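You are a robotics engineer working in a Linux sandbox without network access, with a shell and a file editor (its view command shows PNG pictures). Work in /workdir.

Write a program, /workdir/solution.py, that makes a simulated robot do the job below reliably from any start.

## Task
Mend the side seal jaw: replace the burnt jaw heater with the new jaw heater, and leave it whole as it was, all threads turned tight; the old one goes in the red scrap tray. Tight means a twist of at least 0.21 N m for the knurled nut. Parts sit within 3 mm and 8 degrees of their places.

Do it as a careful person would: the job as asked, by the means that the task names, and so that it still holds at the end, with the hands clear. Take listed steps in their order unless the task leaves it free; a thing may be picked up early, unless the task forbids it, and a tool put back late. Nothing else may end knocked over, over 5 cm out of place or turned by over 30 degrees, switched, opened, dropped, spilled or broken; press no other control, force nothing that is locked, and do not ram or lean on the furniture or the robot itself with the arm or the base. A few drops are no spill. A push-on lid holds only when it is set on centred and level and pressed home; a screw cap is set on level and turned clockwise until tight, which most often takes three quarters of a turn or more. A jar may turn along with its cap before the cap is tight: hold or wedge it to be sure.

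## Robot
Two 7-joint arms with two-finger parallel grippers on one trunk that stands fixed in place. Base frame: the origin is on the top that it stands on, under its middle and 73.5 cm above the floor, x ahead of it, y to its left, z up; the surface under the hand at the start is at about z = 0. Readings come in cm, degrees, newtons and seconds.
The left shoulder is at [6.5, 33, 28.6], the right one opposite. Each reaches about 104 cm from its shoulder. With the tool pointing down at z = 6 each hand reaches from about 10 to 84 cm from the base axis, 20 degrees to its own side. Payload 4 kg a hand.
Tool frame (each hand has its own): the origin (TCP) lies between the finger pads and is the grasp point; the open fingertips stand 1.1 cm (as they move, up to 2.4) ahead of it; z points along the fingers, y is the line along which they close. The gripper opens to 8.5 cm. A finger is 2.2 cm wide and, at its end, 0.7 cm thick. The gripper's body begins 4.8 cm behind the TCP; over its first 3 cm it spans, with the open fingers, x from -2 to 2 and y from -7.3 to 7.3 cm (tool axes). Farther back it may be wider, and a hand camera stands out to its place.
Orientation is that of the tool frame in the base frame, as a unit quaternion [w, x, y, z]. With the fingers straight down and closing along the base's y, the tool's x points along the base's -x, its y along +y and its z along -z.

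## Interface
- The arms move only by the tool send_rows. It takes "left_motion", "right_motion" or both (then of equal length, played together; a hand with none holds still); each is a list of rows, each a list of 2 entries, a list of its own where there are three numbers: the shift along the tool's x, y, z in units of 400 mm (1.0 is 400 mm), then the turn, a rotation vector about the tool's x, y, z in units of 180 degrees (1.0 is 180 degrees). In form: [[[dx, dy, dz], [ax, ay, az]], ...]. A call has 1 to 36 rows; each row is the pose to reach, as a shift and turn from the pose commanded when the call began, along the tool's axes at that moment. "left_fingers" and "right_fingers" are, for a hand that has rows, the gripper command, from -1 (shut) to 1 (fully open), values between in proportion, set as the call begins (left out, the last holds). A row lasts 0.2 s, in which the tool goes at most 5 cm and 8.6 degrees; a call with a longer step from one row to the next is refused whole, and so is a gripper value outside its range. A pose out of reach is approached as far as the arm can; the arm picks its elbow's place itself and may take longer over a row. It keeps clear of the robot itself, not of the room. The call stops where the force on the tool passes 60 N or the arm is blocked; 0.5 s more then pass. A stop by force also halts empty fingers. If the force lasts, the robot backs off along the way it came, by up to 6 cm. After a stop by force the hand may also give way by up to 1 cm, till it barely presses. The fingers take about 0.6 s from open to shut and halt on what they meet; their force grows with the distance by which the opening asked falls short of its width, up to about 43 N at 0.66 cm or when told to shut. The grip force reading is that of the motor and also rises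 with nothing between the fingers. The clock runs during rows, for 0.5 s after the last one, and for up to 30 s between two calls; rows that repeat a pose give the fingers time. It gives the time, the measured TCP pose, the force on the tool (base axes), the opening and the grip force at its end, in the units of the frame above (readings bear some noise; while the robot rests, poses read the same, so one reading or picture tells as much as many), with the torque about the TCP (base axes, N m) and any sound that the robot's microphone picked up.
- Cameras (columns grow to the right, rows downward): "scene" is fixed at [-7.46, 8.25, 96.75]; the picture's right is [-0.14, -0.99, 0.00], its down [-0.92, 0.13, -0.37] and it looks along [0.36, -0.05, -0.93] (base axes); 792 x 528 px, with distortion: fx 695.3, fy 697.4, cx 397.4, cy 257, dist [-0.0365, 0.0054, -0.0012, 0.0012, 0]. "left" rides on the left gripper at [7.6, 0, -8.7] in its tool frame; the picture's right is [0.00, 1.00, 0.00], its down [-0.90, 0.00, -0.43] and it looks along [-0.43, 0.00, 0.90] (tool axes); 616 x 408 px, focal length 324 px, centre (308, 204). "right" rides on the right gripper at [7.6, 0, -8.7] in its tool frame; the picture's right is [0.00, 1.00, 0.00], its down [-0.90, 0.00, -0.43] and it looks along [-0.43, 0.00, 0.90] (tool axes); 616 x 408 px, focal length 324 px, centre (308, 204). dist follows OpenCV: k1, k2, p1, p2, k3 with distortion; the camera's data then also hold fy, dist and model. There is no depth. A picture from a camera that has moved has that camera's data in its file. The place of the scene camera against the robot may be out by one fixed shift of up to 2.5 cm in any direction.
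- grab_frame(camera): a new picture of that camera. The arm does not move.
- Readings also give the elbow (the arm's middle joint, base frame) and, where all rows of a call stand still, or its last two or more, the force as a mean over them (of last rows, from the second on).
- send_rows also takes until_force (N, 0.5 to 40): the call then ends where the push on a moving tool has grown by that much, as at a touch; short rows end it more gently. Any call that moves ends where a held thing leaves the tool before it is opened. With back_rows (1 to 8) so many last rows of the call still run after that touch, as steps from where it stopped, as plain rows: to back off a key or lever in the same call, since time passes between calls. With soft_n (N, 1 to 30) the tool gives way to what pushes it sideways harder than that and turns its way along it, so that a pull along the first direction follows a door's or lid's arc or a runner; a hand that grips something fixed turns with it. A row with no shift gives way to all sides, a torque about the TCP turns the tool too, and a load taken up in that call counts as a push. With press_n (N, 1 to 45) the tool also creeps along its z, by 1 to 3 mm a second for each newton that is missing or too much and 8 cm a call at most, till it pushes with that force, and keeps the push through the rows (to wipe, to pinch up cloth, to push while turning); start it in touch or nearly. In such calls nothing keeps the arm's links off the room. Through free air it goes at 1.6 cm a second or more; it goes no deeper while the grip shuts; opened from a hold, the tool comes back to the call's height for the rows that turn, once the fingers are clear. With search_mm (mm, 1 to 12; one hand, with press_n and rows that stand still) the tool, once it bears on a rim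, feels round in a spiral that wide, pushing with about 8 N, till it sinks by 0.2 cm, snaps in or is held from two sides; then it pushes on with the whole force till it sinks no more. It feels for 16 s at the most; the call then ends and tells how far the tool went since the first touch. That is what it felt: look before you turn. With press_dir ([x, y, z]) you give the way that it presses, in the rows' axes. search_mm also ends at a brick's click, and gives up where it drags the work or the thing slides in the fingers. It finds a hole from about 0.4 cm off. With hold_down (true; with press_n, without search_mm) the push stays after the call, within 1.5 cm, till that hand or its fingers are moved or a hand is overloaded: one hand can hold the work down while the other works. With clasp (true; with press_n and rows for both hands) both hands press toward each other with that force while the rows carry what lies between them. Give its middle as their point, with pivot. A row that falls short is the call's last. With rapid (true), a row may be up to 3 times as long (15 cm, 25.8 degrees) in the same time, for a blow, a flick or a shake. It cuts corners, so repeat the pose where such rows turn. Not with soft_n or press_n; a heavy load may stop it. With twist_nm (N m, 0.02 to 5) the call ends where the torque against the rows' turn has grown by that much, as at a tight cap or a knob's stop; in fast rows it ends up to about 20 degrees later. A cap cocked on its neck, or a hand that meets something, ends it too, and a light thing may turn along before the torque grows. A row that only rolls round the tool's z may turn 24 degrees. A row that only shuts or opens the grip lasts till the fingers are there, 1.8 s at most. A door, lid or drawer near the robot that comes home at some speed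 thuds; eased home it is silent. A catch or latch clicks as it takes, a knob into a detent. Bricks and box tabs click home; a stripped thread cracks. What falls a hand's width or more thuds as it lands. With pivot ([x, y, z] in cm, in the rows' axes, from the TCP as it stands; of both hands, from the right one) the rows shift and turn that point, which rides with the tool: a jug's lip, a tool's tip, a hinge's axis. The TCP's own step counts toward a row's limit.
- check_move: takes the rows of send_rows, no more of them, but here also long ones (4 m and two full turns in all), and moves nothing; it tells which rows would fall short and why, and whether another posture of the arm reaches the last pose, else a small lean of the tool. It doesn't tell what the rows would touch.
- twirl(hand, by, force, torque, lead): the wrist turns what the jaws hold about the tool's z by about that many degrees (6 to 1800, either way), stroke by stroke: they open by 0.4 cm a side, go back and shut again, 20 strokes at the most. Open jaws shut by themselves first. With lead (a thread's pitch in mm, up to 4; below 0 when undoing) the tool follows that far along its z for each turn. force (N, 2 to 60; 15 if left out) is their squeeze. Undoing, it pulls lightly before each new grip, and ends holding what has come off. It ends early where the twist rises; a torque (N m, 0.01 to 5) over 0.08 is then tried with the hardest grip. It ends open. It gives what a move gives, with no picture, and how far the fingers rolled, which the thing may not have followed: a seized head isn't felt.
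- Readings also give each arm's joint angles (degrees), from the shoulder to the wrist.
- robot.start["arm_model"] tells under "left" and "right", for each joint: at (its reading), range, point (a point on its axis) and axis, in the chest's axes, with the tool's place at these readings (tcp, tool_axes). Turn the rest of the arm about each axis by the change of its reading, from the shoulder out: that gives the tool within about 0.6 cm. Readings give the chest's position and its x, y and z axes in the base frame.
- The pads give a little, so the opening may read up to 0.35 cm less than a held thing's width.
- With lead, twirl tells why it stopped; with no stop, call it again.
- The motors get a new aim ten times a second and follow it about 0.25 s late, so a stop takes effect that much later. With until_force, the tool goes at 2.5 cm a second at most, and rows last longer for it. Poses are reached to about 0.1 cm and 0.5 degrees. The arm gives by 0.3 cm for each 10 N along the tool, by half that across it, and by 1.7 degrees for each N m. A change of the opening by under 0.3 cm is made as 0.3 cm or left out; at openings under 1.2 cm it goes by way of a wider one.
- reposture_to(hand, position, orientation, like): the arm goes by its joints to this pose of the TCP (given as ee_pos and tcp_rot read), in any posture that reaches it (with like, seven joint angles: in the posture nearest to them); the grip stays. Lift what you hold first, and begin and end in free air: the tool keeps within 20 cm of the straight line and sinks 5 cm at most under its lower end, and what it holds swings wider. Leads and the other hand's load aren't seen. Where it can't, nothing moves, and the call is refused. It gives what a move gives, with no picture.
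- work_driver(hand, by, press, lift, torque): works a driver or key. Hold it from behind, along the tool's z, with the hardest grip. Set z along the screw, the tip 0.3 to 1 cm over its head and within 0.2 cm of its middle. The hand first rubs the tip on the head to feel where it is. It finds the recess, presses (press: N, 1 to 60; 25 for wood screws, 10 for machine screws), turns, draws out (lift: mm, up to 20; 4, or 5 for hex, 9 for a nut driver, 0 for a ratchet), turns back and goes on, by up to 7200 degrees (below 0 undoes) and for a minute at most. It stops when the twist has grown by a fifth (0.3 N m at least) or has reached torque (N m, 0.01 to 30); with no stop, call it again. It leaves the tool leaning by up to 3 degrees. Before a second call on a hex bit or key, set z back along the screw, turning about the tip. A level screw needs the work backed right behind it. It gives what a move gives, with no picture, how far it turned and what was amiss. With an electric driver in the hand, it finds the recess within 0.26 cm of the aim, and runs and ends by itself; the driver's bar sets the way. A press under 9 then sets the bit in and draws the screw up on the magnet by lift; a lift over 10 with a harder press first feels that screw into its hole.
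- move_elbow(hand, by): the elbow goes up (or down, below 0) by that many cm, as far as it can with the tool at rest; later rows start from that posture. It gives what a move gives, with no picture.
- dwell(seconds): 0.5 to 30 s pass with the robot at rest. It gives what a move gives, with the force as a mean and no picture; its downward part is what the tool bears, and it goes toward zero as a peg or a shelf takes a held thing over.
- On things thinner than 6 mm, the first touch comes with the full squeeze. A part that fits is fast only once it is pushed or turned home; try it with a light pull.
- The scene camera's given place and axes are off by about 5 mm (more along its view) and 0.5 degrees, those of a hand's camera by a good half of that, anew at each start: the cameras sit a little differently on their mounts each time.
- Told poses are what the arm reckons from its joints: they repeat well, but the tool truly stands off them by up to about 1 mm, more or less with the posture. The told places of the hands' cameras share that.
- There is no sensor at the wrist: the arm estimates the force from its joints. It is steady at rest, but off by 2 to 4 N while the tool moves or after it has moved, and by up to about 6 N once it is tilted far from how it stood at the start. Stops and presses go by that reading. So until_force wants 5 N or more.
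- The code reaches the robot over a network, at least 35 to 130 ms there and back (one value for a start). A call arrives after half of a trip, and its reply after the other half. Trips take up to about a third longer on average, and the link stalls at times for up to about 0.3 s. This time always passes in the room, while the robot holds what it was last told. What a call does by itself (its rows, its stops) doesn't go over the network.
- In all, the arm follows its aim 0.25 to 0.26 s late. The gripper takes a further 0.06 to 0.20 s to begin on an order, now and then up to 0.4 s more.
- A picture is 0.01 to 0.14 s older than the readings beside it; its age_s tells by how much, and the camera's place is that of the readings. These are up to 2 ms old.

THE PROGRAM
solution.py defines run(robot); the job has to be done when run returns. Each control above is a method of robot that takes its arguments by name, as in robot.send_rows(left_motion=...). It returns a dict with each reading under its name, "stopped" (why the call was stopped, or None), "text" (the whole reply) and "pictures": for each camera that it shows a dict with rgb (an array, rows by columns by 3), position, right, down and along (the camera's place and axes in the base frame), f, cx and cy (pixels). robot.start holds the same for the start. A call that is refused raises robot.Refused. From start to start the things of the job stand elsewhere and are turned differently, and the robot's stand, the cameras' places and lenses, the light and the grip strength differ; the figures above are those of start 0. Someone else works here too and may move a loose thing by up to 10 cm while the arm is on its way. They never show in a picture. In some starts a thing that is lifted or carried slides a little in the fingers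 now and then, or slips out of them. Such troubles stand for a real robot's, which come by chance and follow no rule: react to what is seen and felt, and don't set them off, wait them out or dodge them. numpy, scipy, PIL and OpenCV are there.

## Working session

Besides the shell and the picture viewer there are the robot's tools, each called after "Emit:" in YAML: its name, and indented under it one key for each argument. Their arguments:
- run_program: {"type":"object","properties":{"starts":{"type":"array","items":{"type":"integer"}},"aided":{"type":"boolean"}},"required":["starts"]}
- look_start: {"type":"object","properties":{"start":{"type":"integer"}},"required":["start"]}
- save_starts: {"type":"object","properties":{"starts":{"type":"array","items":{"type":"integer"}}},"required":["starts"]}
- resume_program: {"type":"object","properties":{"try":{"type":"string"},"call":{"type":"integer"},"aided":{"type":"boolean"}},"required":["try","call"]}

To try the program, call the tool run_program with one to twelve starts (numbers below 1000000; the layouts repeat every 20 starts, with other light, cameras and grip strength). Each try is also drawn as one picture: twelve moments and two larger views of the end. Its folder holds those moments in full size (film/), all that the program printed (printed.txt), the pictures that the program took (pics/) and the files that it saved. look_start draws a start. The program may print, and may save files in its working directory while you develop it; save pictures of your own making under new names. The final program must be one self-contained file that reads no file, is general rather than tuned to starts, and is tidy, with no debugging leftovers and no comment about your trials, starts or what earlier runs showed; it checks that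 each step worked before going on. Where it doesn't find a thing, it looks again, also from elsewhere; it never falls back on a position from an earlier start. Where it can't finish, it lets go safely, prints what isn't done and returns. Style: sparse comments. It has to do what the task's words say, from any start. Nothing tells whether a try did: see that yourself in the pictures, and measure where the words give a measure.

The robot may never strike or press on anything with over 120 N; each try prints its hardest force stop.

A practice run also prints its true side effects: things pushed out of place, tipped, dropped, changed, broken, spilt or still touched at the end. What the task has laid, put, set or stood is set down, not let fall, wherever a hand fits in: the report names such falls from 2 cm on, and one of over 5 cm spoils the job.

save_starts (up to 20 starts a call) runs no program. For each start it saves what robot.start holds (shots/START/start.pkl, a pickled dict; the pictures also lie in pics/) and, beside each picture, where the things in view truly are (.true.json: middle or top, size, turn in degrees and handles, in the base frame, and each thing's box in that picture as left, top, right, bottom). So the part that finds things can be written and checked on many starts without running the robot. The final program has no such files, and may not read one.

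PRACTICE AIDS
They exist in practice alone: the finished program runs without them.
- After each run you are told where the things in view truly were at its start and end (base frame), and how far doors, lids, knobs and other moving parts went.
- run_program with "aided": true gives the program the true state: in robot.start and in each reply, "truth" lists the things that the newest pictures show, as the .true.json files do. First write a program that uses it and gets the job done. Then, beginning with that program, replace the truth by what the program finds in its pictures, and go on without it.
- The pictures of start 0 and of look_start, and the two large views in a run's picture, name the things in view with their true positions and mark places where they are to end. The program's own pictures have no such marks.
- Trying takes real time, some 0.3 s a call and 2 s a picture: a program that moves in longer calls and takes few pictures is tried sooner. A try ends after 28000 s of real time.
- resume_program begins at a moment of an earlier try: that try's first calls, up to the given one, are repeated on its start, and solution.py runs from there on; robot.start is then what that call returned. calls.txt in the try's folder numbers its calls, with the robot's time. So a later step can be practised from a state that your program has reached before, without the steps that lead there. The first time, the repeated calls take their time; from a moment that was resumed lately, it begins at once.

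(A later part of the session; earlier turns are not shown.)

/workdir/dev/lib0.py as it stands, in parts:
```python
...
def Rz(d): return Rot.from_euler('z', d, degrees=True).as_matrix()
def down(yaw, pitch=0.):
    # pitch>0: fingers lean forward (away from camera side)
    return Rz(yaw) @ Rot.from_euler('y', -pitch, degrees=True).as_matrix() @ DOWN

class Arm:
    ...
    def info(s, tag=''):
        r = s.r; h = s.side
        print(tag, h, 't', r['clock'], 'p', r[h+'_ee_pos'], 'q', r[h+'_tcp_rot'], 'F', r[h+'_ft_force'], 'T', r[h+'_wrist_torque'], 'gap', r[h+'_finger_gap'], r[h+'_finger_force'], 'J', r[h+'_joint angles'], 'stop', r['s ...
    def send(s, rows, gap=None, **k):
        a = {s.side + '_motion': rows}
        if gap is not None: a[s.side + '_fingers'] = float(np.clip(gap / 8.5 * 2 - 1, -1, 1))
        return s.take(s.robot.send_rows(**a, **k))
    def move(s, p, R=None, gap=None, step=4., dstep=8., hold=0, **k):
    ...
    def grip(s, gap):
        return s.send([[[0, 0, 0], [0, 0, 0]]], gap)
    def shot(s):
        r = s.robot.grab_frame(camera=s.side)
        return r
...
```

View /workdir/pics/b.png

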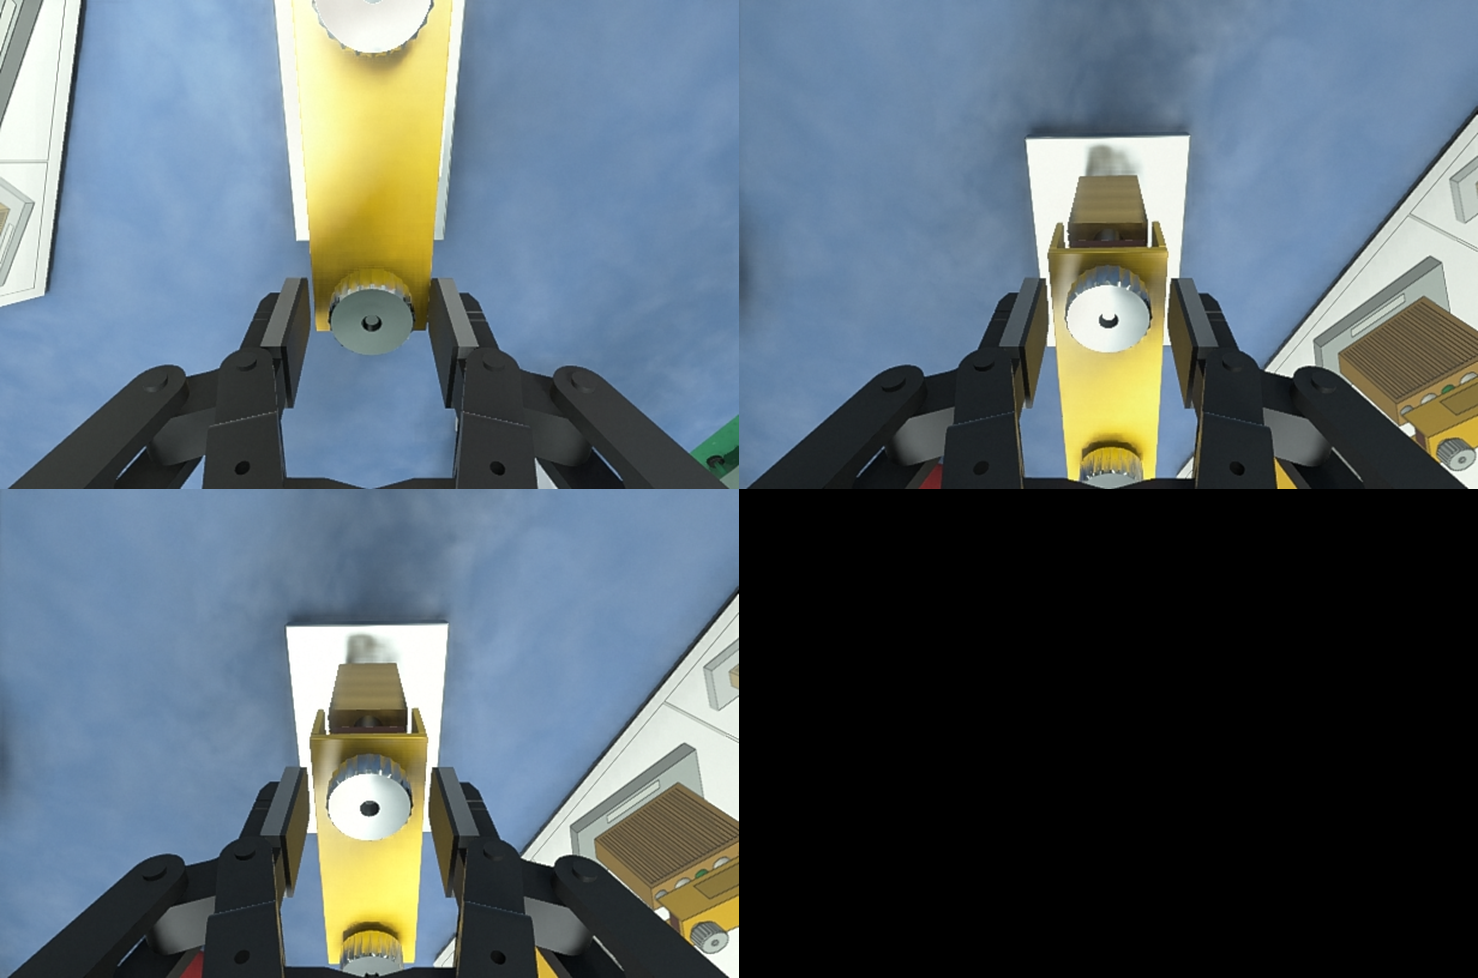

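```bash
cd /workdir; cat > dev/e3.py <<'EOF'
import time
def show(r, names=('knurled nut', 'side seal jaw', 'heat guard')):
    for t in r.get('truth', []):
        if t['name'] in names: print('    ', t['name'], t['centre'], t['yaw'], t['tilt'])
def roll(A, deg, step=23.9, **k):
    n = int(np.ceil(abs(deg) / step))
    return A.send([[[0, 0, 0], [0, 0, deg * (i + 1) / n / 180]] for i in range(n)], **k)
def run(robot):
    L = Arm(robot, 'left'); Rr = Arm(robot, 'right')
    Rr.move([35, -35, 36])
    yaw = -64 + 90
    for g in (0, 2.8, 4.2):
        L.move([38, 32, 4], down(0), gap=g, hold=2); L.info('pre')
        L.move([38, 32, 1], step=0.1, until_force=6); L.info('touch %.1f' % g)
        L.move(L.p + [0, 0, 2])
    L.move([38, 32, 22], down(0), gap=3.8)
    n = np.array([26.8, 18.6, 0])
    L.move(n + [0, 0, 22])
    for i in range(3):
        L.move(n + [0, 0, 15.6], down(0)); L.info('at nut')
    key = "left joints allow a turn about the tool's z of"
    print(L.r.get(key))
    L.grip(0); L.info('grip')
    for i in range(8):
        roll(L, -3, step=1); L.info('r')
    for k in range(18):
        j = L.r['left_joint angles'][6]
        roll(L, -(j + 160)); L.info('turn %.0f' % (j + 160))
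        L.send([[[0, 0, -0.2 / 40], [0, 0, 0]]] * 2); L.info(' pull')
        if k % 3 == 2: show(L.shot(), ['knurled nut'])
        L.send([[[0, 0, 0.1 / 40], [0, 0, 0]]] * 1)
        L.grip(3.6); L.info(' open')
        j = L.r['left_joint angles'][6]
        roll(L, 160 - j); L.info(' back')
        L.grip(0); L.info(' grip')
EOF
cat dev/lib0.py dev/e3.py > solution.py
```

```text
(no output)
```

Emit:
run_program:
  starts: [0]
  aided: true

```text
start 0: the program ran to its end; ended at 257 s after 138 calls; force stops 0; side effects: none; picture: runs/004_start0/film.png
truly, at the start (base frame, cm): side seal jaw middle [28.8, 14.5, 7.2], turned -64.0 degrees; jaw heater middle [43.1, -14.4, 5.0], turned -121.0 degrees; heat guard middle [28.8, 14.5, 11.5], turned -64.0 degrees; knurled nut middle [26.8, 18.6, 13.7], turned -64.0 degrees; knurled nut middle [30.8, 10.4, 13.7], turned -64.0 degrees; red scrap tray top [25.5, -22.0, 0.4], turned -90.0 degrees; leaflet middle [54.7, 15.5, 13.3], turned -89.0 degrees; heater holder middle [39.6, -20.1, 1.7], turned -121.0 degrees
truly, at the end (base frame, cm): side seal jaw middle [28.8, 14.5, 7.2], turned -64.0 degrees; jaw heater middle [43.1, -14.4, 5.0], turned -121.0 degrees; heat guard middle [28.8, 14.5, 11.5], turned -64.0 degrees; knurled nut middle [26.8, 18.6, 14.3], turned 116.0 degrees; knurled nut middle [30.8, 10.3, 13.7], turned -64.0 degrees; red scrap tray top [25.5, -22.0, 0.4], turned -90.0 degrees; leaflet middle [54.7, 15.5, 13.3], turned -89.0 degrees; heater holder middle [39.6, -20.1, 1.7], turned -121.0 degrees; scrap tray middle [25.5, -22.0, 2.5], turned -90.0 degrees
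p 3.68 0.2 J [34.4, 4.6, -0.3, 130.9, 0.2, 44.5, -93.5] stop None
 back left t 234.3 p [26.84, 18.58, 17.14] q [-0.001, 0.132, 0.991, 0.003] F [0.0, 1.7, 0.4] T [-0.23, 0.12, 0.11] gap 3.68 0.1 J [-26.3, 48.2, -102.2, 129.4, 49.8, 72.8, 93.9] stop None
 grip left t 235.4 p [26.85, 18.54, 17.16] q [-0.001, 0.131, 0.991, 0.003] F [0.1, 2.0, 0.8] T [-0.01, -0.03, -0.03] gap 2.8 43.2 J [-26.2, 48.1, -102.1, 129.3, 49.7, 72.7, 93.8] stop None
turn 254 left t 239.4 p [26.77, 18.54, 17.17] q [-0.001, 0.87, 0.493, 0.005] F [-1.8, 2.0, 0.6] T [-0.23, -0.08, 0.11] gap 2.8 42.3 J [33.6, 4.4, -1.7, 131.1, 1.0, 44.4, -95.0] stop None
 pull left t 240.4 p [26.78, 18.53, 17.36] q [-0.002, 0.87, 0.493, 0.004] F [-1.2, 1.9, -0.5] T [-0.18, -0.01, -0.06] gap 2.8 43.2 J [33.5, 4.3, -1.8, 130.7, 0.9, 45.0, -94.9] stop None
 open left t 242.1 p [26.88, 18.54, 17.26] q [-0.002, 0.87, 0.493, 0.004] F [-0.7, 1.3, 0.2] T [-0.22, -0.2, -0.08] gap 3.6 0.0 J [33.4, 4.5, -1.7, 130.7, 0.9, 44.8, -94.8] stop None
 back left t 246.1 p [26.81, 18.57, 17.23] q [0.001, 0.141, 0.99, 0.002] F [0.0, 1.1, 0.0] T [-0.11, 0.1, -0.04] gap 3.6 0.1 J [-26.2, 48.1, -102.4, 129.4, 49.8, 72.8, 94.6] stop None
 grip left t 247.1 p [26.83, 18.55, 17.26] q [0.002, 0.138, 0.99, 0.003] F [-0.1, 1.2, 0.4] T [-0.16, -0.07, 0.13] gap 2.8 42.9 J [-26.2, 47.9, -102.4, 129.4, 49.7, 72.8, 94.4] stop None
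turn 254 left t 250.1 p [26.9, 18.43, 17.53] q [0.003, 0.982, -0.191, -0.001] F [-0.5, 0.5, 0.3] T [-0.13, -0.19, -0.02] gap 0.0 33.5 J [-14.4, 8.8, -53.3, 129.1, 9.4, 45.8, -23.1] stop stopped in row 9 (left hand): the held thing left the tool; the commanded pose is now the measured one
 pull left t 251.1 p [26.95, 18.43, 17.75] q [0.002, 0.981, -0.192, 0.0] F [-0.1, 0.4, -1.1] T [-0.03, -0.1, -0.16] gap 0.0 34.2 J [-14.9, 8.3, -53.5, 129.0, 8.9, 46.2, -22.4] stop None
     knurled nut [26.8, 18.6, 14.3] 116.0 0
     knurled nut [30.8, 10.3, 13.7] -64.0 0
 open left t 253.0 p [26.91, 18.44, 17.62] q [0.003, 0.981, -0.192, -0.001] F [-0.3, 0.3, -0.3] T [-0.11, 0.01, -0.17] gap 3.6 0.0 J [-14.7, 8.6, -53.5, 129.1, 9.1, 46.0, -22.7] stop None
 back left t 256.0 p [26.92, 18.47, 17.63] q [-0.001, 0.216, 0.976, -0.001] F [0.4, 1.5, 1.2] T [-0.15, -0.05, -0.04] gap 3.6 0.1 J [-26.6, 48.9, -103.5, 128.7, 49.4, 74.0, 103.7] stop None
 grip left t 257.1 p [26.91, 18.45, 17.66] q [-0.001, 0.216, 0.976, -0.002] F [0.6, 1.3, 0.5] T [-0.03, 0.05, -0.15] gap 0.0 34.0 J [-26.6, 49.0, -103.6, 128.7, 49.5, 74.1, 103.5] stop None
```

```bash
cd /workdir; cat runs/004_start0/printed.txt | cut -c1-200
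```

```text
pre left t 7.2 p [37.98, 32.01, 3.98] q [0.001, 0.0, 1.0, 0.001] F [-0.8, 0.8, 0.9] T [-0.14, -0.13, -0.08] gap 0.0 33.2 J [145.5, -39.9, 134.5, 131.2, 58.6, 32.6, 122.4] stop None
touch 0.0 left t 11.6 p [38.02, 31.92, 2.38] q [0.0, 0.0, 1.0, 0.001] F [-0.7, 1.3, 2.4] T [-0.14, -0.21, 0.08] gap 0.0 32.8 J [147.9, -41.9, 137.7, 131.5, 63.1, 30.5, 118.4] stop stopped in row 19 (l
pre left t 13.4 p [37.97, 32.01, 3.9] q [0.0, 0.0, 1.0, -0.003] F [-1.9, 1.0, 1.3] T [-0.06, -0.18, 0.13] gap 2.8 0.0 J [144.4, -40.6, 133.3, 131.1, 59.3, 33.1, 122.0] stop None
touch 2.8 left t 17.9 p [38.06, 32.01, 2.37] q [0.0, 0.0, 1.0, -0.003] F [-1.8, 0.0, 2.5] T [0.02, -0.28, 0.15] gap 2.8 0.0 J [147.1, -42.2, 137.2, 131.4, 63.0, 30.4, 119.1] stop stopped in row 20 (le
pre left t 19.8 p [38.05, 31.98, 4.04] q [-0.002, 0.0, 1.0, 0.002] F [-0.7, -0.6, 1.1] T [0.06, -0.25, 0.01] gap 4.2 0.0 J [144.8, -40.6, 133.0, 130.7, 58.9, 34.0, 122.0] stop None
touch 4.2 left t 24.8 p [38.05, 31.96, 2.22] q [-0.002, 0.0, 1.0, 0.002] F [-1.1, 0.2, 2.1] T [-0.08, -0.28, -0.03] gap 4.2 0.1 J [147.7, -42.5, 137.2, 131.2, 63.5, 31.1, 118.2] stop stopped in row 22
at nut left t 30.2 p [26.78, 18.63, 15.6] q [-0.001, 0.0, 1.0, -0.001] F [-0.8, 1.1, 0.7] T [-0.21, -0.13, 0.07] gap 3.8 0.0 J [92.7, 10.7, 67.7, 134.3, -14.9, 42.6, 165.8] stop None
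at nut left t 30.9 p [26.78, 18.6, 15.63] q [0.0, 0.001, 1.0, -0.003] F [-1.0, 0.8, 0.3] T [-0.18, -0.14, 0.06] gap 3.8 0.2 J [92.9, 10.5, 67.8, 134.4, -14.8, 42.5, 165.7] stop None
at nut left t 31.7 p [26.83, 18.55, 15.64] q [0.001, 0.001, 1.0, 0.002] F [-0.7, 1.4, 0.6] T [-0.24, -0.07, 0.01] gap 3.8 0.0 J [90.5, 10.0, 64.2, 134.0, -13.1, 42.3, 163.2] stop None
[20.0, -360.0]
grip left t 32.6 p [26.82, 18.6, 15.62] q [0.0, 0.0, 1.0, 0.003] F [-0.7, 3.7, 1.4] T [-0.09, -0.16, -0.01] gap 2.84 43.1 J [90.5, 10.0, 64.3, 134.1, -13.0, 42.4, 163.1] stop None
r left t 33.8 p [26.82, 18.6, 15.62] q [0.001, -0.024, 1.0, 0.003] F [0.8, 3.3, 0.7] T [-0.17, -0.18, -0.16] gap 2.84 43.3 J [90.9, 10.2, 64.7, 134.0, -13.2, 42.5, 160.6] stop None
r left t 34.9 p [26.83, 18.61, 15.62] q [0.0, -0.052, 0.999, 0.003] F [0.6, 3.3, 0.6] T [-0.14, -0.2, -0.14] gap 2.84 42.9 J [91.2, 10.4, 65.3, 134.0, -13.4, 42.6, 157.8] stop None
r left t 36.0 p [26.81, 18.61, 15.62] q [0.004, -0.079, 0.997, 0.004] F [0.6, 4.4, 0.8] T [-0.37, -0.03, -0.16] gap 2.84 42.9 J [92.6, 10.2, 66.2, 134.3, -13.0, 42.2, 153.9] stop None
r left t 37.2 p [26.81, 18.61, 15.62] q [0.004, -0.105, 0.994, 0.004] F [0.4, 3.0, -0.3] T [0.15, -0.2, -0.07] gap 2.84 43.1 J [93.0, 10.4, 66.8, 134.3, -13.3, 42.3, 151.2] stop None
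r left t 38.3 p [26.81, 18.62, 15.62] q [0.003, -0.131, 0.991, 0.004] F [-1.5, 3.9, 2.7] T [-0.08, -0.19, -0.18] gap 2.84 42.6 J [93.1, 10.6, 67.2, 134.2, -13.7, 42.4, 148.8] stop None
r left t 39.5 p [26.81, 18.62, 15.61] q [0.003, -0.156, 0.988, 0.004] F [-0.2, 4.0, 1.2] T [0.04, -0.19, 0.05] gap 2.84 42.8 J [93.5, 10.8, 67.8, 134.2, -14.0, 42.6, 146.3] stop None
r left t 40.6 p [26.81, 18.63, 15.61] q [0.003, -0.185, 0.983, 0.004] F [-1.0, 3.5, 0.4] T [0.0, -0.21, -0.05] gap 2.8 42.4 J [94.8, 11.5, 69.9, 134.2, -15.1, 42.9, 144.6] stop None
r left t 41.8 p [26.81, 18.63, 15.61] q [0.002, -0.211, 0.978, 0.004] F [-1.0, 4.5, 0.3] T [-0.22, -0.2, -0.24] gap 2.8 43.0 J [95.0, 11.8, 70.4, 134.1, -15.6, 43.1, 142.2] stop None
turn 302 left t 46.4 p [26.83, 18.54, 15.67] q [0.0, 0.29, 0.957, 0.004] F [-3.5, 2.0, 3.1] T [-0.05, -0.01, -0.11] gap 2.8 42.8 J [81.9, 79.8, 133.6, 133.8, -50.0, 111.2, -82.4] stop None
 pull left t 47.3 p [26.83, 18.54, 15.67] q [0.001, 0.288, 0.958, 0.002] F [-1.4, 0.8, -3.0] T [-0.05, 0.04, -0.07] gap 2.8 43.0 J [82.7, 78.7, 132.6, 133.9, -50.2, 109.7, -83.6] stop None
 open left t 49.0 p [26.84, 18.54, 15.67] q [0.001, 0.289, 0.957, 0.003] F [-1.5, 0.3, 0.3] T [-0.16, -0.28, -0.04] gap 3.6 0.1 J [83.8, 77.5, 131.3, 133.9, -50.5, 108.0, -84.9] stop None
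 back left t 52.8 p [26.88, 18.58, 15.65] q [0.005, -0.651, 0.759, 0.0] F [-1.4, 0.5, 0.2] T [-0.04, -0.24, 0.09] gap 3.6 0.1 J [44.5, 6.2, 10.5, 133.0, -0.9, 40.7, 65.3] stop None
 grip left t 53.9 p [26.73, 18.63, 15.66] q [0.004, -0.652, 0.758, 0.001] F [-3.5, 0.1, 1.0] T [-0.01, -0.09, 0.02] gap 2.84 42.6 J [44.6, 6.2, 10.6, 133.0, -1.1, 40.9, 65.3] stop None
turn 225 left t 57.5 p [26.76, 18.63, 15.72] q [0.001, 0.449, 0.893, 0.001] F [-4.0, 3.1, -0.5] T [-0.26, 0.33, 0.11] gap 2.84 42.8 J [101.2, 43.5, 106.4, 134.4, -45.2, 68.2, -95.4] stop None
 pull left t 58.4 p [26.76, 18.63, 15.72] q [0.0, 0.447, 0.894, 0.001] F [-4.1, 2.3, -3.5] T [-0.14, 0.12, 0.1] gap 2.84 42.5 J [101.1, 43.5, 106.4, 134.4, -45.2, 68.3, -95.6] stop None
 open left t 61.0 p [26.76, 18.63, 15.72] q [0.0, 0.446, 0.895, 0.002] F [-0.7, 1.0, -0.4] T [-0.24, -0.1, -0.02] gap 3.6 0.0 J [101.2, 43.7, 106.5, 134.4, -45.3, 68.3, -95.7] stop None
 back left t 65.1 p [26.84, 18.58, 15.82] q [0.003, -0.43, 0.903, 0.001] F [-0.9, 0.3, -0.3] T [-0.03, -0.18, -0.01] gap 3.64 0.0 J [-14.3, 12.8, -56.3, 131.1, 16.2, 42.9, 75.8] stop None
 grip left t 66.0 p [26.77, 18.63, 15.79] q [0.002, -0.431, 0.903, 0.003] F [-3.3, 2.1, 1.4] T [-0.16, -0.2, -0.12] gap 2.76 42.0 J [-14.3, 12.8, -56.2, 131.2, 16.1, 42.9, 75.8] stop None
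turn 236 left t 69.9 p [26.75, 18.62, 15.86] q [0.001, 0.597, 0.802, 0.001] F [-3.5, 3.2, 3.3] T [-0.16, 0.04, 0.06] gap 2.76 42.4 J [104.8, 22.6, 90.9, 134.3, -30.0, 50.0, -100.3] stop None
 pull left t 70.9 p [26.76, 18.62, 15.86] q [0.001, 0.597, 0.802, 0.001] F [-2.7, 2.1, -3.8] T [-0.14, 0.08, 0.03] gap 2.76 42.8 J [104.8, 22.6, 90.9, 134.3, -30.0, 50.1, -100.3] stop None
     knurled nut [26.8, 18.6, 14.0] 0.0 0
     knurled nut [30.8, 10.4, 13.7] -64.0 0
 open left t 72.8 p [26.86, 18.6, 15.83] q [-0.002, 0.597, 0.802, 0.005] F [-0.9, 1.1, 0.0] T [-0.12, -0.16, -0.28] gap 3.68 0.1 J [104.7, 23.2, 90.7, 134.0, -30.0, 50.4, -100.6] stop None
 back left t 77.0 p [26.87, 18.57, 15.87] q [0.004, -0.226, 0.974, -0.002] F [-1.6, 2.0, 0.7] T [-0.32, -0.31, -0.16] gap 3.68 0.1 J [-28.2, 26.0, -81.5, 131.1, 34.9, 50.0, 77.7] stop None
 grip left t 78.2 p [26.84, 18.67, 15.87] q [0.006, -0.227, 0.974, 0.003] F [-3.0, 5.1, 1.1] T [-0.27, -0.3, -0.11] gap 2.84 43.1 J [-27.5, 25.8, -81.0, 131.0, 34.9, 50.4, 77.3] stop None
turn 237 left t 82.1 p [26.74, 18.52, 15.91] q [-0.002, 0.746, 0.666, 0.0] F [-2.8, 1.2, 1.0] T [-0.03, 0.31, -0.03] gap 2.84 42.3 J [80.2, 7.4, 50.9, 133.5, -8.4, 42.3, -106.9] stop None
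 pull left t 83.1 p [26.74, 18.52, 15.91] q [-0.002, 0.747, 0.665, 0.001] F [-2.9, 0.9, -3.1] T [0.01, 0.28, -0.02] gap 2.84 42.2 J [80.1, 7.3, 50.7, 133.5, -8.3, 42.3, -106.8] stop None
 open left t 84.8 p [26.89, 18.57, 16.0] q [0.002, 0.747, 0.665, 0.003] F [-0.7, 0.5, 0.7] T [0.02, -0.18, -0.05] gap 3.6 0.0 J [80.5, 6.9, 50.8, 133.7, -7.6, 41.9, -107.6] stop None
 back left t 89.1 p [26.86, 18.57, 15.94] q [0.002, 0.036, 0.999, 0.001] F [-0.3, 0.9, -0.1] T [-0.02, -0.13, -0.01] gap 3.6 0.1 J [-28.2, 37.6, -91.8, 130.8, 45.0, 59.8, 93.3] stop None
 grip left t 90.2 p [26.87, 18.62, 15.96] q [0.002, 0.035, 0.999, 0.002] F [0.3, 2.5, 0.7] T [-0.03, -0.13, -0.01] gap 2.84 42.7 J [-28.1, 37.4, -91.8, 130.8, 45.0, 59.9, 93.2] stop None
turn 253 left t 94.3 p [26.72, 18.52, 16.04] q [-0.002, 0.825, 0.566, 0.0] F [-3.6, -0.3, 0.4] T [-0.45, -0.14, -0.15] gap 2.84 43.1 J [60.7, 5.9, 28.6, 133.0, -4.2, 42.1, -98.0] stop None
 pull left t 95.3 p [26.72, 18.52, 16.04] q [-0.001, 0.825, 0.566, -0.001] F [-3.5, -1.1, -2.4] T [-0.45, -0.16, -0.15] gap 2.84 42.8 J [60.7, 5.9, 28.6, 133.0, -4.2, 42.1, -98.0] stop None
 open left t 97.9 p [26.72, 18.52, 16.04] q [-0.001, 0.824, 0.566, 0.0] F [-0.6, 1.9, 0.2] T [-0.42, -0.19, -0.15] gap 3.64 0.1 J [60.7, 5.9, 28.5, 133.0, -4.1, 42.1, -98.3] stop None
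 back left t 102.1 p [26.85, 18.56, 16.15] q [0.0, 0.084, 0.996, 0.001] F [0.2, 0.8, 0.7] T [-0.1, 0.2, -0.18] gap 3.64 0.0 J [-27.9, 40.4, -94.4, 130.5, 46.6, 63.0, 95.9] stop None
 grip left t 103.2 p [26.87, 18.62, 16.11] q [0.0, 0.078, 0.997, 0.002] F [0.6, 2.6, 0.8] T [-0.01, 0.15, -0.21] gap 2.8 42.8 J [-27.9, 40.3, -94.2, 130.5, 46.5, 62.9, 95.5] stop None
turn 256 left t 107.4 p [26.72, 18.54, 16.16] q [-0.003, 0.837, 0.547, 0.001] F [-3.4, 2.0, 3.7] T [-0.19, -0.04, 0.1] gap 2.76 43.6 J [51.5, 5.6, 18.1, 132.5, -2.2, 42.4, -98.2] stop None
 pull left t 108.4 p [26.72, 18.54, 16.16] q [-0.003, 0.837, 0.547, 0.001] F [-3.6, 0.9, -1.8] T [-0.2, -0.05, 0.09] gap 2.76 43.1 J [51.4, 5.6, 18.1, 132.4, -2.3, 42.5, -98.1] stop None
     knurled nut [26.8, 18.6, 14.2] 23.0 0
     knurled nut [30.8, 10.3, 13.7] -64.0 0
 open left t 110.1 p [26.82, 18.54, 16.16] q [0.0, 0.837, 0.548, 0.004] F [-1.9, 0.8, 0.0] T [-0.29, -0.21, 0.0] gap 3.68 0.0 J [51.5, 5.5, 18.0, 132.7, -1.9, 41.9, -98.6] stop None
 back left t 114.2 p [26.82, 18.58, 16.22] q [0.003, 0.11, 0.994, 0.003] F [-1.0, 0.8, -1.1] T [-0.03, -0.11, 0.08] gap 3.68 0.1 J [-26.7, 44.2, -97.6, 130.6, 49.2, 67.0, 94.3] stop None
 grip left t 115.3 p [26.82, 18.6, 16.22] q [0.003, 0.106, 0.994, 0.004] F [-0.8, 1.4, -0.2] T [-0.06, -0.15, -0.1] gap 2.84 42.8 J [-26.6, 44.0, -97.4, 130.6, 49.1, 66.9, 93.9] stop None
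turn 254 left t 119.4 p [26.74, 18.57, 16.27] q [-0.003, 0.858, 0.514, 0.002] F [-3.7, 2.0, 2.5] T [0.01, 0.06, -0.01] gap 2.84 42.9 J [48.4, 5.4, 14.5, 132.4, -1.4, 42.5, -94.9] stop None
 pull left t 120.3 p [26.74, 18.57, 16.27] q [-0.003, 0.858, 0.514, 0.002] F [-2.8, 1.1, -2.8] T [0.05, 0.09, 0.0] gap 2.84 43.0 J [48.4, 5.5, 14.5, 132.3, -1.4, 42.6, -94.8] stop None
 open left t 122.0 p [26.85, 18.51, 16.27] q [-0.002, 0.859, 0.511, 0.004] F [-0.7, -0.3, -0.1] T [0.14, -0.02, -0.01] gap 3.6 0.0 J [48.4, 5.5, 14.4, 132.3, -1.2, 42.3, -94.6] stop None
 back left t 126.1 p [26.84, 18.49, 16.24] q [0.003, 0.117, 0.993, 0.0] F [-1.5, 0.5, -0.1] T [-0.09, -0.14, -0.04] gap 3.6 0.0 J [-26.7, 44.9, -98.2, 130.6, 49.6, 67.5, 94.5] stop None
 grip left t 127.0 p [26.88, 18.61, 16.25] q [0.004, 0.112, 0.994, 0.002] F [-0.2, 2.8, 0.8] T [0.01, -0.28, -0.08] gap 2.8 42.7 J [-26.8, 44.6, -98.0, 130.6, 49.4, 67.4, 94.2] stop None
turn 254 left t 131.1 p [26.74, 18.54, 16.29] q [-0.002, 0.859, 0.511, 0.001] F [-3.0, 3.6, -0.1] T [-0.19, -0.08, -0.11] gap 2.76 42.7 J [47.3, 5.4, 13.5, 132.3, -1.6, 42.5, -94.1] stop None
 pull left t 132.1 p [26.74, 18.54, 16.29] q [-0.003, 0.86, 0.511, 0.001] F [-2.8, 2.8, -5.7] T [-0.27, -0.03, -0.07] gap 2.76 42.7 J [47.2, 5.4, 13.5, 132.3, -1.6, 42.6, -94.0] stop None
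 open left t 133.8 p [26.86, 18.56, 16.38] q [-0.001, 0.859, 0.511, 0.0] F [-0.2, 1.9, -1.1] T [-0.25, -0.1, -0.01] gap 3.68 0.1 J [47.1, 5.4, 13.5, 132.1, -1.6, 42.8, -93.8] stop None
 back left t 137.8 p [26.82, 18.56, 16.36] q [0.003, 0.112, 0.994, 0.001] F [0.5, 1.5, 0.4] T [-0.34, -0.06, -0.19] gap 3.68 0.0 J [-27.0, 44.3, -98.0, 130.5, 49.0, 67.2, 94.7] stop None
 grip left t 139.0 p [26.86, 18.61, 16.39] q [0.003, 0.112, 0.994, 0.003] F [1.2, 3.5, 0.9] T [-0.16, -0.18, -0.1] gap 2.84 42.7 J [-27.0, 44.2, -98.0, 130.4, 48.9, 67.3, 94.8] stop None
turn 255 left t 143.1 p [26.78, 18.52, 16.44] q [-0.002, 0.855, 0.519, 0.001] F [-5.4, 2.9, 3.3] T [-0.28, -0.05, -0.02] gap 2.84 43.0 J [46.1, 5.3, 12.3, 132.0, -1.3, 43.0, -95.4] stop None
 pull left t 144.0 p [26.78, 18.52, 16.48] q [-0.003, 0.855, 0.519, 0.001] F [-4.9, 2.3, -1.1] T [-0.2, -0.12, 0.02] gap 2.84 42.9 J [46.2, 5.3, 12.2, 131.9, -1.2, 43.2, -95.6] stop None
     knurled nut [26.8, 18.6, 14.4] 63.0 1
     knurled nut [30.8, 10.3, 13.7] -64.0 0
 open left t 146.2 p [26.83, 18.59, 16.49] q [0.0, 0.857, 0.515, 0.005] F [-1.0, 1.3, 0.5] T [-0.26, -0.2, 0.03] gap 3.64 0.2 J [46.2, 5.0, 12.1, 132.2, -0.8, 42.7, -95.5] stop None
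 back left t 150.3 p [26.86, 18.51, 16.47] q [0.0, 0.119, 0.993, 0.002] F [0.4, -0.2, -0.6] T [0.04, 0.0, -0.02] gap 3.64 0.1 J [-26.9, 44.6, -98.2, 130.1, 48.8, 67.7, 95.6] stop None
 grip left t 151.5 p [26.86, 18.59, 16.47] q [-0.001, 0.114, 0.993, 0.003] F [-0.4, 1.1, 0.6] T [0.19, -0.09, -0.06] gap 2.72 42.3 J [-27.0, 44.5, -98.0, 130.1, 48.7, 67.7, 95.3] stop None
turn 255 left t 155.6 p [26.79, 18.55, 16.49] q [0.0, 0.856, 0.517, 0.0] F [-3.8, 3.5, 0.1] T [-0.27, -0.11, -0.04] gap 2.72 42.9 J [45.2, 5.1, 11.5, 132.1, -1.5, 42.9, -94.9] stop None
 pull left t 156.5 p [26.79, 18.53, 16.69] q [0.0, 0.858, 0.514, 0.001] F [-1.9, 2.2, -0.4] T [-0.3, -0.13, -0.03] gap 2.72 42.3 J [45.2, 4.8, 11.3, 131.9, -1.2, 43.3, -94.9] stop None
 open left t 158.2 p [26.85, 18.54, 16.57] q [0.0, 0.858, 0.513, 0.001] F [-1.0, 1.5, 0.5] T [-0.1, -0.09, -0.03] gap 3.68 0.0 J [45.1, 5.1, 11.3, 131.9, -1.3, 43.1, -94.6] stop None
 back left t 162.3 p [26.85, 18.55, 16.57] q [0.001, 0.111, 0.994, 0.0] F [-0.5, 1.5, 0.2] T [-0.07, -0.07, -0.02] gap 3.68 0.0 J [-27.3, 44.6, -98.5, 130.1, 48.7, 67.7, 94.8] stop None
 grip left t 163.2 p [26.86, 18.58, 16.58] q [0.001, 0.11, 0.994, 0.001] F [-0.1, 1.7, 0.6] T [-0.04, -0.08, -0.04] gap 2.84 43.0 J [-27.3, 44.5, -98.5, 130.1, 48.6, 67.7, 94.8] stop None
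turn 255 left t 167.3 p [26.78, 18.52, 16.6] q [-0.002, 0.854, 0.52, 0.0] F [-4.3, 1.7, 0.0] T [-0.38, 0.13, -0.04] gap 2.84 42.7 J [46.5, 5.1, 12.7, 131.8, -1.5, 43.4, -95.3] stop None
 pull left t 168.2 p [26.81, 18.54, 16.81] q [-0.001, 0.856, 0.517, 0.001] F [-1.8, 0.0, -0.7] T [0.01, 0.15, -0.12] gap 2.84 42.9 J [46.5, 4.8, 12.6, 131.7, -1.2, 43.8, -95.4] stop None
 open left t 170.1 p [26.82, 18.52, 16.68] q [-0.002, 0.856, 0.517, 0.002] F [-0.4, 1.2, 0.6] T [-0.11, -0.05, 0.08] gap 3.64 0.0 J [46.5, 5.0, 12.6, 131.7, -1.1, 43.6, -95.5] stop None
 back left t 174.2 p [26.87, 18.57, 16.65] q [-0.001, 0.117, 0.993, 0.001] F [-0.5, 1.2, 0.2] T [-0.08, -0.15, 0.01] gap 3.64 0.1 J [-26.7, 46.4, -99.8, 129.9, 49.4, 69.8, 94.0] stop None
 grip left t 175.3 p [26.88, 18.57, 16.66] q [0.003, 0.116, 0.993, 0.002] F [-0.4, 1.9, -0.2] T [-0.18, -0.09, -0.03] gap 2.8 42.9 J [-26.7, 46.0, -99.8, 130.1, 49.6, 69.6, 93.6] stop None
turn 254 left t 179.5 p [26.77, 18.52, 16.66] q [-0.001, 0.862, 0.507, 0.003] F [-4.1, 4.5, -0.3] T [-0.1, 0.04, 0.1] gap 2.76 43.2 J [40.3, 5.0, 5.8, 131.7, -0.3, 43.3, -95.3] stop None
 pull left t 180.4 p [26.78, 18.56, 16.84] q [0.0, 0.862, 0.507, 0.002] F [-4.5, 2.4, -1.3] T [-0.12, -0.03, 0.03] gap 2.76 42.5 J [40.2, 4.7, 5.8, 131.6, -0.4, 43.6, -95.0] stop None
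     knurled nut [26.8, 18.6, 14.5] 103.0 0
     knurled nut [30.8, 10.3, 13.7] -64.0 0
 open left t 183.2 p [26.81, 18.5, 16.78] q [0.001, 0.859, 0.512, 0.002] F [-0.8, 1.7, -0.2] T [-0.22, -0.07, 0.05] gap 3.68 0.1 J [40.1, 4.7, 5.8, 131.7, -0.5, 43.3, -95.6] stop None
 back left t 187.3 p [26.82, 18.55, 16.81] q [0.002, 0.136, 0.991, 0.001] F [-0.8, 1.4, 0.9] T [-0.01, -0.11, -0.06] gap 3.68 0.0 J [-26.4, 47.5, -101.3, 130.0, 50.1, 71.2, 94.5] stop None
 grip left t 188.4 p [26.83, 18.58, 16.8] q [0.002, 0.134, 0.991, 0.001] F [-0.3, 2.8, 1.5] T [-0.04, -0.22, 0.03] gap 2.84 42.9 J [-26.4, 47.4, -101.2, 129.9, 50.0, 71.2, 94.5] stop None
turn 254 left t 192.5 p [26.78, 18.53, 16.82] q [-0.002, 0.868, 0.496, 0.003] F [-1.5, 2.4, -0.7] T [-0.19, 0.04, -0.05] gap 2.84 43.2 J [36.4, 4.9, 1.5, 131.4, 0.4, 43.7, -94.7] stop None
 pull left t 193.4 p [26.78, 18.53, 16.92] q [-0.003, 0.87, 0.494, 0.003] F [-0.8, 1.5, -0.9] T [-0.07, -0.13, 0.1] gap 2.84 42.9 J [36.4, 4.8, 1.4, 131.2, 0.5, 44.0, -94.6] stop None
 open left t 195.1 p [26.79, 18.53, 16.91] q [-0.003, 0.87, 0.494, 0.003] F [-0.7, 1.2, -0.8] T [-0.05, -0.15, 0.1] gap 3.64 0.1 J [36.4, 4.8, 1.4, 131.2, 0.5, 44.0, -94.5] stop None
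 back left t 199.1 p [26.88, 18.58, 16.9] q [0.001, 0.133, 0.991, 0.002] F [0.4, 1.5, 0.3] T [-0.15, 0.12, -0.11] gap 3.64 0.2 J [-26.5, 47.7, -101.4, 129.7, 49.9, 71.6, 94.4] stop None
 grip left t 200.1 p [26.88, 18.58, 16.9] q [0.001, 0.133, 0.991, 0.002] F [0.5, 1.3, 0.5] T [-0.13, 0.13, -0.12] gap 2.72 42.2 J [-26.5, 47.6, -101.4, 129.7, 49.9, 71.6, 94.4] stop None
turn 254 left t 204.1 p [26.78, 18.53, 16.93] q [0.001, 0.869, 0.494, 0.004] F [-2.4, 3.4, 1.3] T [-0.29, -0.13, -0.06] gap 2.72 42.6 J [36.1, 4.6, 1.2, 131.5, 0.4, 43.6, -94.4] stop None
 pull left t 205.1 p [26.77, 18.54, 17.06] q [-0.001, 0.87, 0.492, 0.003] F [-2.1, 2.0, 0.9] T [-0.19, -0.17, -0.13] gap 2.72 43.0 J [36.0, 4.5, 1.1, 131.2, 0.4, 44.2, -94.1] stop None
 open left t 206.8 p [26.8, 18.52, 16.93] q [-0.001, 0.871, 0.492, 0.004] F [-1.2, 1.4, 1.4] T [-0.11, -0.04, -0.05] gap 3.68 0.0 J [36.0, 4.7, 1.1, 131.3, 0.4, 43.9, -94.1] stop None
 back left t 210.9 p [26.85, 18.47, 16.97] q [0.002, 0.133, 0.991, 0.003] F [-1.4, 0.5, 0.1] T [-0.2, -0.07, 0.08] gap 3.68 0.1 J [-26.1, 47.3, -101.3, 129.6, 49.8, 71.6, 94.2] stop None
 grip left t 211.8 p [26.9, 18.55, 16.96] q [0.002, 0.131, 0.991, 0.004] F [-0.7, 2.1, 0.7] T [-0.26, 0.11, 0.03] gap 2.84 42.6 J [-26.2, 47.2, -101.3, 129.6, 49.8, 71.6, 94.2] stop None
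turn 254 left t 215.9 p [26.79, 18.51, 16.98] q [-0.003, 0.868, 0.496, 0.002] F [-3.7, 3.0, -0.4] T [-0.31, 0.08, -0.15] gap 2.84 42.5 J [35.6, 4.8, 0.6, 131.0, 0.4, 44.3, -94.8] stop None
 pull left t 216.8 p [26.81, 18.53, 17.17] q [-0.002, 0.869, 0.495, 0.002] F [-1.7, 2.3, -1.4] T [-0.1, 0.15, -0.07] gap 2.84 42.7 J [35.4, 4.5, 0.6, 130.9, 0.3, 44.6, -94.5] stop None
     knurled nut [26.8, 18.6, 14.5] 146.0 3
     knurled nut [30.8, 10.3, 13.7] -64.0 0
 open left t 218.6 p [26.79, 18.52, 17.06] q [-0.001, 0.869, 0.495, 0.002] F [-0.1, 1.7, 0.2] T [-0.19, -0.04, -0.01] gap 3.6 0.0 J [35.5, 4.7, 0.6, 131.1, 0.4, 44.3, -94.5] stop None
 back left t 222.6 p [26.86, 18.53, 17.05] q [0.003, 0.137, 0.991, 0.001] F [-0.8, 0.8, 0.6] T [-0.07, -0.1, 0.02] gap 3.6 0.0 J [-26.4, 48.1, -102.2, 129.7, 50.1, 72.2, 94.2] stop None
 grip left t 223.6 p [26.85, 18.55, 17.12] q [0.003, 0.131, 0.991, 0.001] F [0.0, 1.5, 1.8] T [0.0, -0.06, -0.13] gap 2.76 42.7 J [-26.5, 47.8, -102.2, 129.6, 49.9, 72.2, 93.9] stop None
turn 254 left t 227.6 p [26.8, 18.56, 17.12] q [-0.001, 0.87, 0.494, 0.0] F [-3.0, 2.8, 2.9] T [-0.01, 0.21, 0.09] gap 2.76 43.3 J [34.5, 4.6, -0.1, 130.9, 0.1, 44.6, -93.8] stop None
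 pull left t 228.6 p [26.78, 18.55, 17.25] q [-0.001, 0.872, 0.49, 0.0] F [-2.7, 2.1, -0.5] T [-0.06, 0.01, -0.03] gap 2.76 42.9 J [34.4, 4.5, -0.2, 130.8, 0.2, 44.9, -93.5] stop None
 open left t 230.2 p [26.84, 18.51, 17.16] q [0.0, 0.872, 0.49, 0.001] F [-0.2, 1.1, 0.2] T [-0.2, 0.0, -0.11] gap 3.68 0.2 J [34.4, 4.6, -0.3, 130.9, 0.2, 44.5, -93.5] stop None
 back left t 234.3 p [26.84, 18.58, 17.14] q [-0.001, 0.132, 0.991, 0.003] F [0.0, 1.7, 0.4] T [-0.23, 0.12, 0.11] gap 3.68 0.1 J [-26.3, 48.2, -102.2, 129.4, 49.8, 72.8, 93.9] stop None
 grip left t 235.4 p [26.85, 18.54, 17.16] q [-0.001, 0.131, 0.991, 0.003] F [0.1, 2.0, 0.8] T [-0.01, -0.03, -0.03] gap 2.8 43.2 J [-26.2, 48.1, -102.1, 129.3, 49.7, 72.7, 93.8] stop None
turn 254 left t 239.4 p [26.77, 18.54, 17.17] q [-0.001, 0.87, 0.493, 0.005] F [-1.8, 2.0, 0.6] T [-0.23, -0.08, 0.11] gap 2.8 42.3 J [33.6, 4.4, -1.7, 131.1, 1.0, 44.4, -95.0] stop None
 pull left t 240.4 p [26.78, 18.53, 17.36] q [-0.002, 0.87, 0.493, 0.004] F [-1.2, 1.9, -0.5] T [-0.18, -0.01, -0.06] gap 2.8 43.2 J [33.5, 4.3, -1.8, 130.7, 0.9, 45.0, -94.9] stop None
 open left t 242.1 p [26.88, 18.54, 17.26] q [-0.002, 0.87, 0.493, 0.004] F [-0.7, 1.3, 0.2] T [-0.22, -0.2, -0.08] gap 3.6 0.0 J [33.4, 4.5, -1.7, 130.7, 0.9, 44.8, -94.8] stop None
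 back left t 246.1 p [26.81, 18.57, 17.23] q [0.001, 0.141, 0.99, 0.002] F [0.0, 1.1, 0.0] T [-0.11, 0.1, -0.04] gap 3.6 0.1 J [-26.2, 48.1, -102.4, 129.4, 49.8, 72.8, 94.6] stop None
 grip left t 247.1 p [26.83, 18.55, 17.26] q [0.002, 0.138, 0.99, 0.003] F [-0.1, 1.2, 0.4] T [-0.16, -0.07, 0.13] gap 2.8 42.9 J [-26.2, 47.9, -102.4, 129.4, 49.7, 72.8, 94.4] stop None
turn 254 left t 250.1 p [26.9, 18.43, 17.53] q [0.003, 0.982, -0.191, -0.001] F [-0.5, 0.5, 0.3] T [-0.13, -0.19, -0.02] gap 0.0 33.5 J [-14.4, 8.8, -53.3, 129.1, 9.4, 45.8, -23.1] stop stopped in row
 pull left t 251.1 p [26.95, 18.43, 17.75] q [0.002, 0.981, -0.192, 0.0] F [-0.1, 0.4, -1.1] T [-0.03, -0.1, -0.16] gap 0.0 34.2 J [-14.9, 8.3, -53.5, 129.0, 8.9, 46.2, -22.4] stop None
     knurled nut [26.8, 18.6, 14.3] 116.0 0
     knurled nut [30.8, 10.3, 13.7] -64.0 0
 open left t 253.0 p [26.91, 18.44, 17.62] q [0.003, 0.981, -0.192, -0.001] F [-0.3, 0.3, -0.3] T [-0.11, 0.01, -0.17] gap 3.6 0.0 J [-14.7, 8.6, -53.5, 129.1, 9.1, 46.0, -22.7] stop None
 back left t 256.0 p [26.92, 18.47, 17.63] q [-0.001, 0.216, 0.976, -0.001] F [0.4, 1.5, 1.2] T [-0.15, -0.05, -0.04] gap 3.6 0.1 J [-26.6, 48.9, -103.5, 128.7, 49.4, 74.0, 103.7] stop None
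 grip left t 257.1 p [26.91, 18.45, 17.66] q [-0.001, 0.216, 0.976, -0.002] F [0.6, 1.3, 0.5] T [-0.03, 0.05, -0.15] gap 0.0 34.0 J [-26.6, 49.0, -103.6, 128.7, 49.5, 74.1, 103.5] stop None
```

```bash
cd /workdir; cat >> dev/lib0.py <<'EOF'
def show(r, names=None):
    print('   ', '; '.join(f"{t['name']} {t.get('centre')} y{t['yaw']} t{t.get('tilt')}" for t in r.get('truth', []) if names is None or t['name'] in names))
def brief(A, tag):
    r = A.r; h = A.side
    print(tag, 't', r['clock'], r[h+'_ee_pos'], 'F', r[h+'_ft_force'], 'T', r[h+'_wrist_torque'], 'g', r[h+'_finger_gap'], r[h+'_finger_force'], 'J7', r[h+'_joint angles'][6], (r['stopped'] or '')[:70])
def roll(A, deg, step=23.9, gap=None, dz=0, **k):
    n = int(np.ceil(abs(deg) / step))
    rows = [[[0, 0, 0], [0, 0, 0]]] if gap is not None else []
    return A.send(rows + [[[0, 0, dz * (i + 1) / n / 40], [0, 0, deg * (i + 1) / n / 180]] for i in range(n)], gap, **k)
EOF
cat > dev/e4.py <<'EOF'
def unscrew(L, n, spot):
    L.move(n + [0, 0, 20], down(10), gap=3.8)
    L.move(n + [0, 0, 15.5], down(10))
    for k in range(11):
        try:
            roll(L, -230, gap=2.1, dz=-0.064)
        except L.robot.Refused as e:
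            print('refused', e); roll(L, -230, gap=2.1)
        if k in (0, 5, 10): brief(L, 'turn')
        if k == 10: break
        roll(L, 230, gap=3.6)
        if k in (0, 5): brief(L, 'back')
    L.move(L.p + [0, 0, 0.5], step=0.2); brief(L, 'pull'); show(L.shot(), ['knurled nut'])
    L.move(L.p + [0, 0, 3], step=1); brief(L, 'pull'); L.shot()
    L.move(spot + [0, 0, 20], down(20)); L.move(spot + [0, 0, 4], down(20))
    L.move(spot + [0, 0, 2.2], step=0.1, until_force=6); brief(L, 'set')
    L.grip(4.5); L.shot(); L.move(spot + [0, 0, 8]); L.shot(); L.move(spot + [0, 0, 20])
def run(robot):
    L = Arm(robot, 'left'); Rr = Arm(robot, 'right')
    Rr.move([35, -35, 36])
    yaw = -64; c = np.array([28.8, 14.5, 0]); e = Rz(yaw)[:, 0]
    unscrew(L, c - 4.55 * e, np.array([38., 31, 0]))
    unscrew(L, c + 4.55 * e, np.array([39., 24, 0]))
    R = down(yaw + 180)
    for z, top, w, spot, name in ((13.6, 12.9, 4.2, np.array([36., 42, 0]), 'guard'), (13.55, 12.6, 2.8, np.array([29., 52, 0]), 'bar')):
        L.move(c + [0, 0, 19], down(yaw + 90), gap=6.5); L.shot()
        L.move(c + [0, 0, 19], R); L.shot()
        L.move(c + [0, 0, z], R); L.shot(); L.grip(0); brief(L, name + ' grip'); L.shot()
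        for d in (0.3, 0.3, 0.4, 1, 3):
            L.move(L.p + [0, 0, d], step=0.3); brief(L, ' up')
        show(L.shot(), ['side seal jaw', 'heat guard', 'terminal bar', 'jaw heater', 'burnt jaw heater'])
        L.move(spot + [0, 0, 20], R); L.move(spot + [0, 0, 4.5], R)
        L.move(spot + [0, 0, 2.2], step=0.1, until_force=6); brief(L, 'set')
        L.grip(6.5); L.shot(); L.move(spot + [0, 0, 10]); show(L.shot(), ['heat guard', 'terminal bar']); L.move(spot + [0, 0, 20])
    L.move(c + [0, 0, 19], down(yaw + 90), gap=8.5); L.shot()
    L.move(c + [0, 0, 17], down(yaw + 90, 35)); L.shot()
    L.move(c + [0, 0, 19], R); L.shot()
EOF
cat dev/lib0.py dev/e4.py > solution.py
```

```text
(no output)
```

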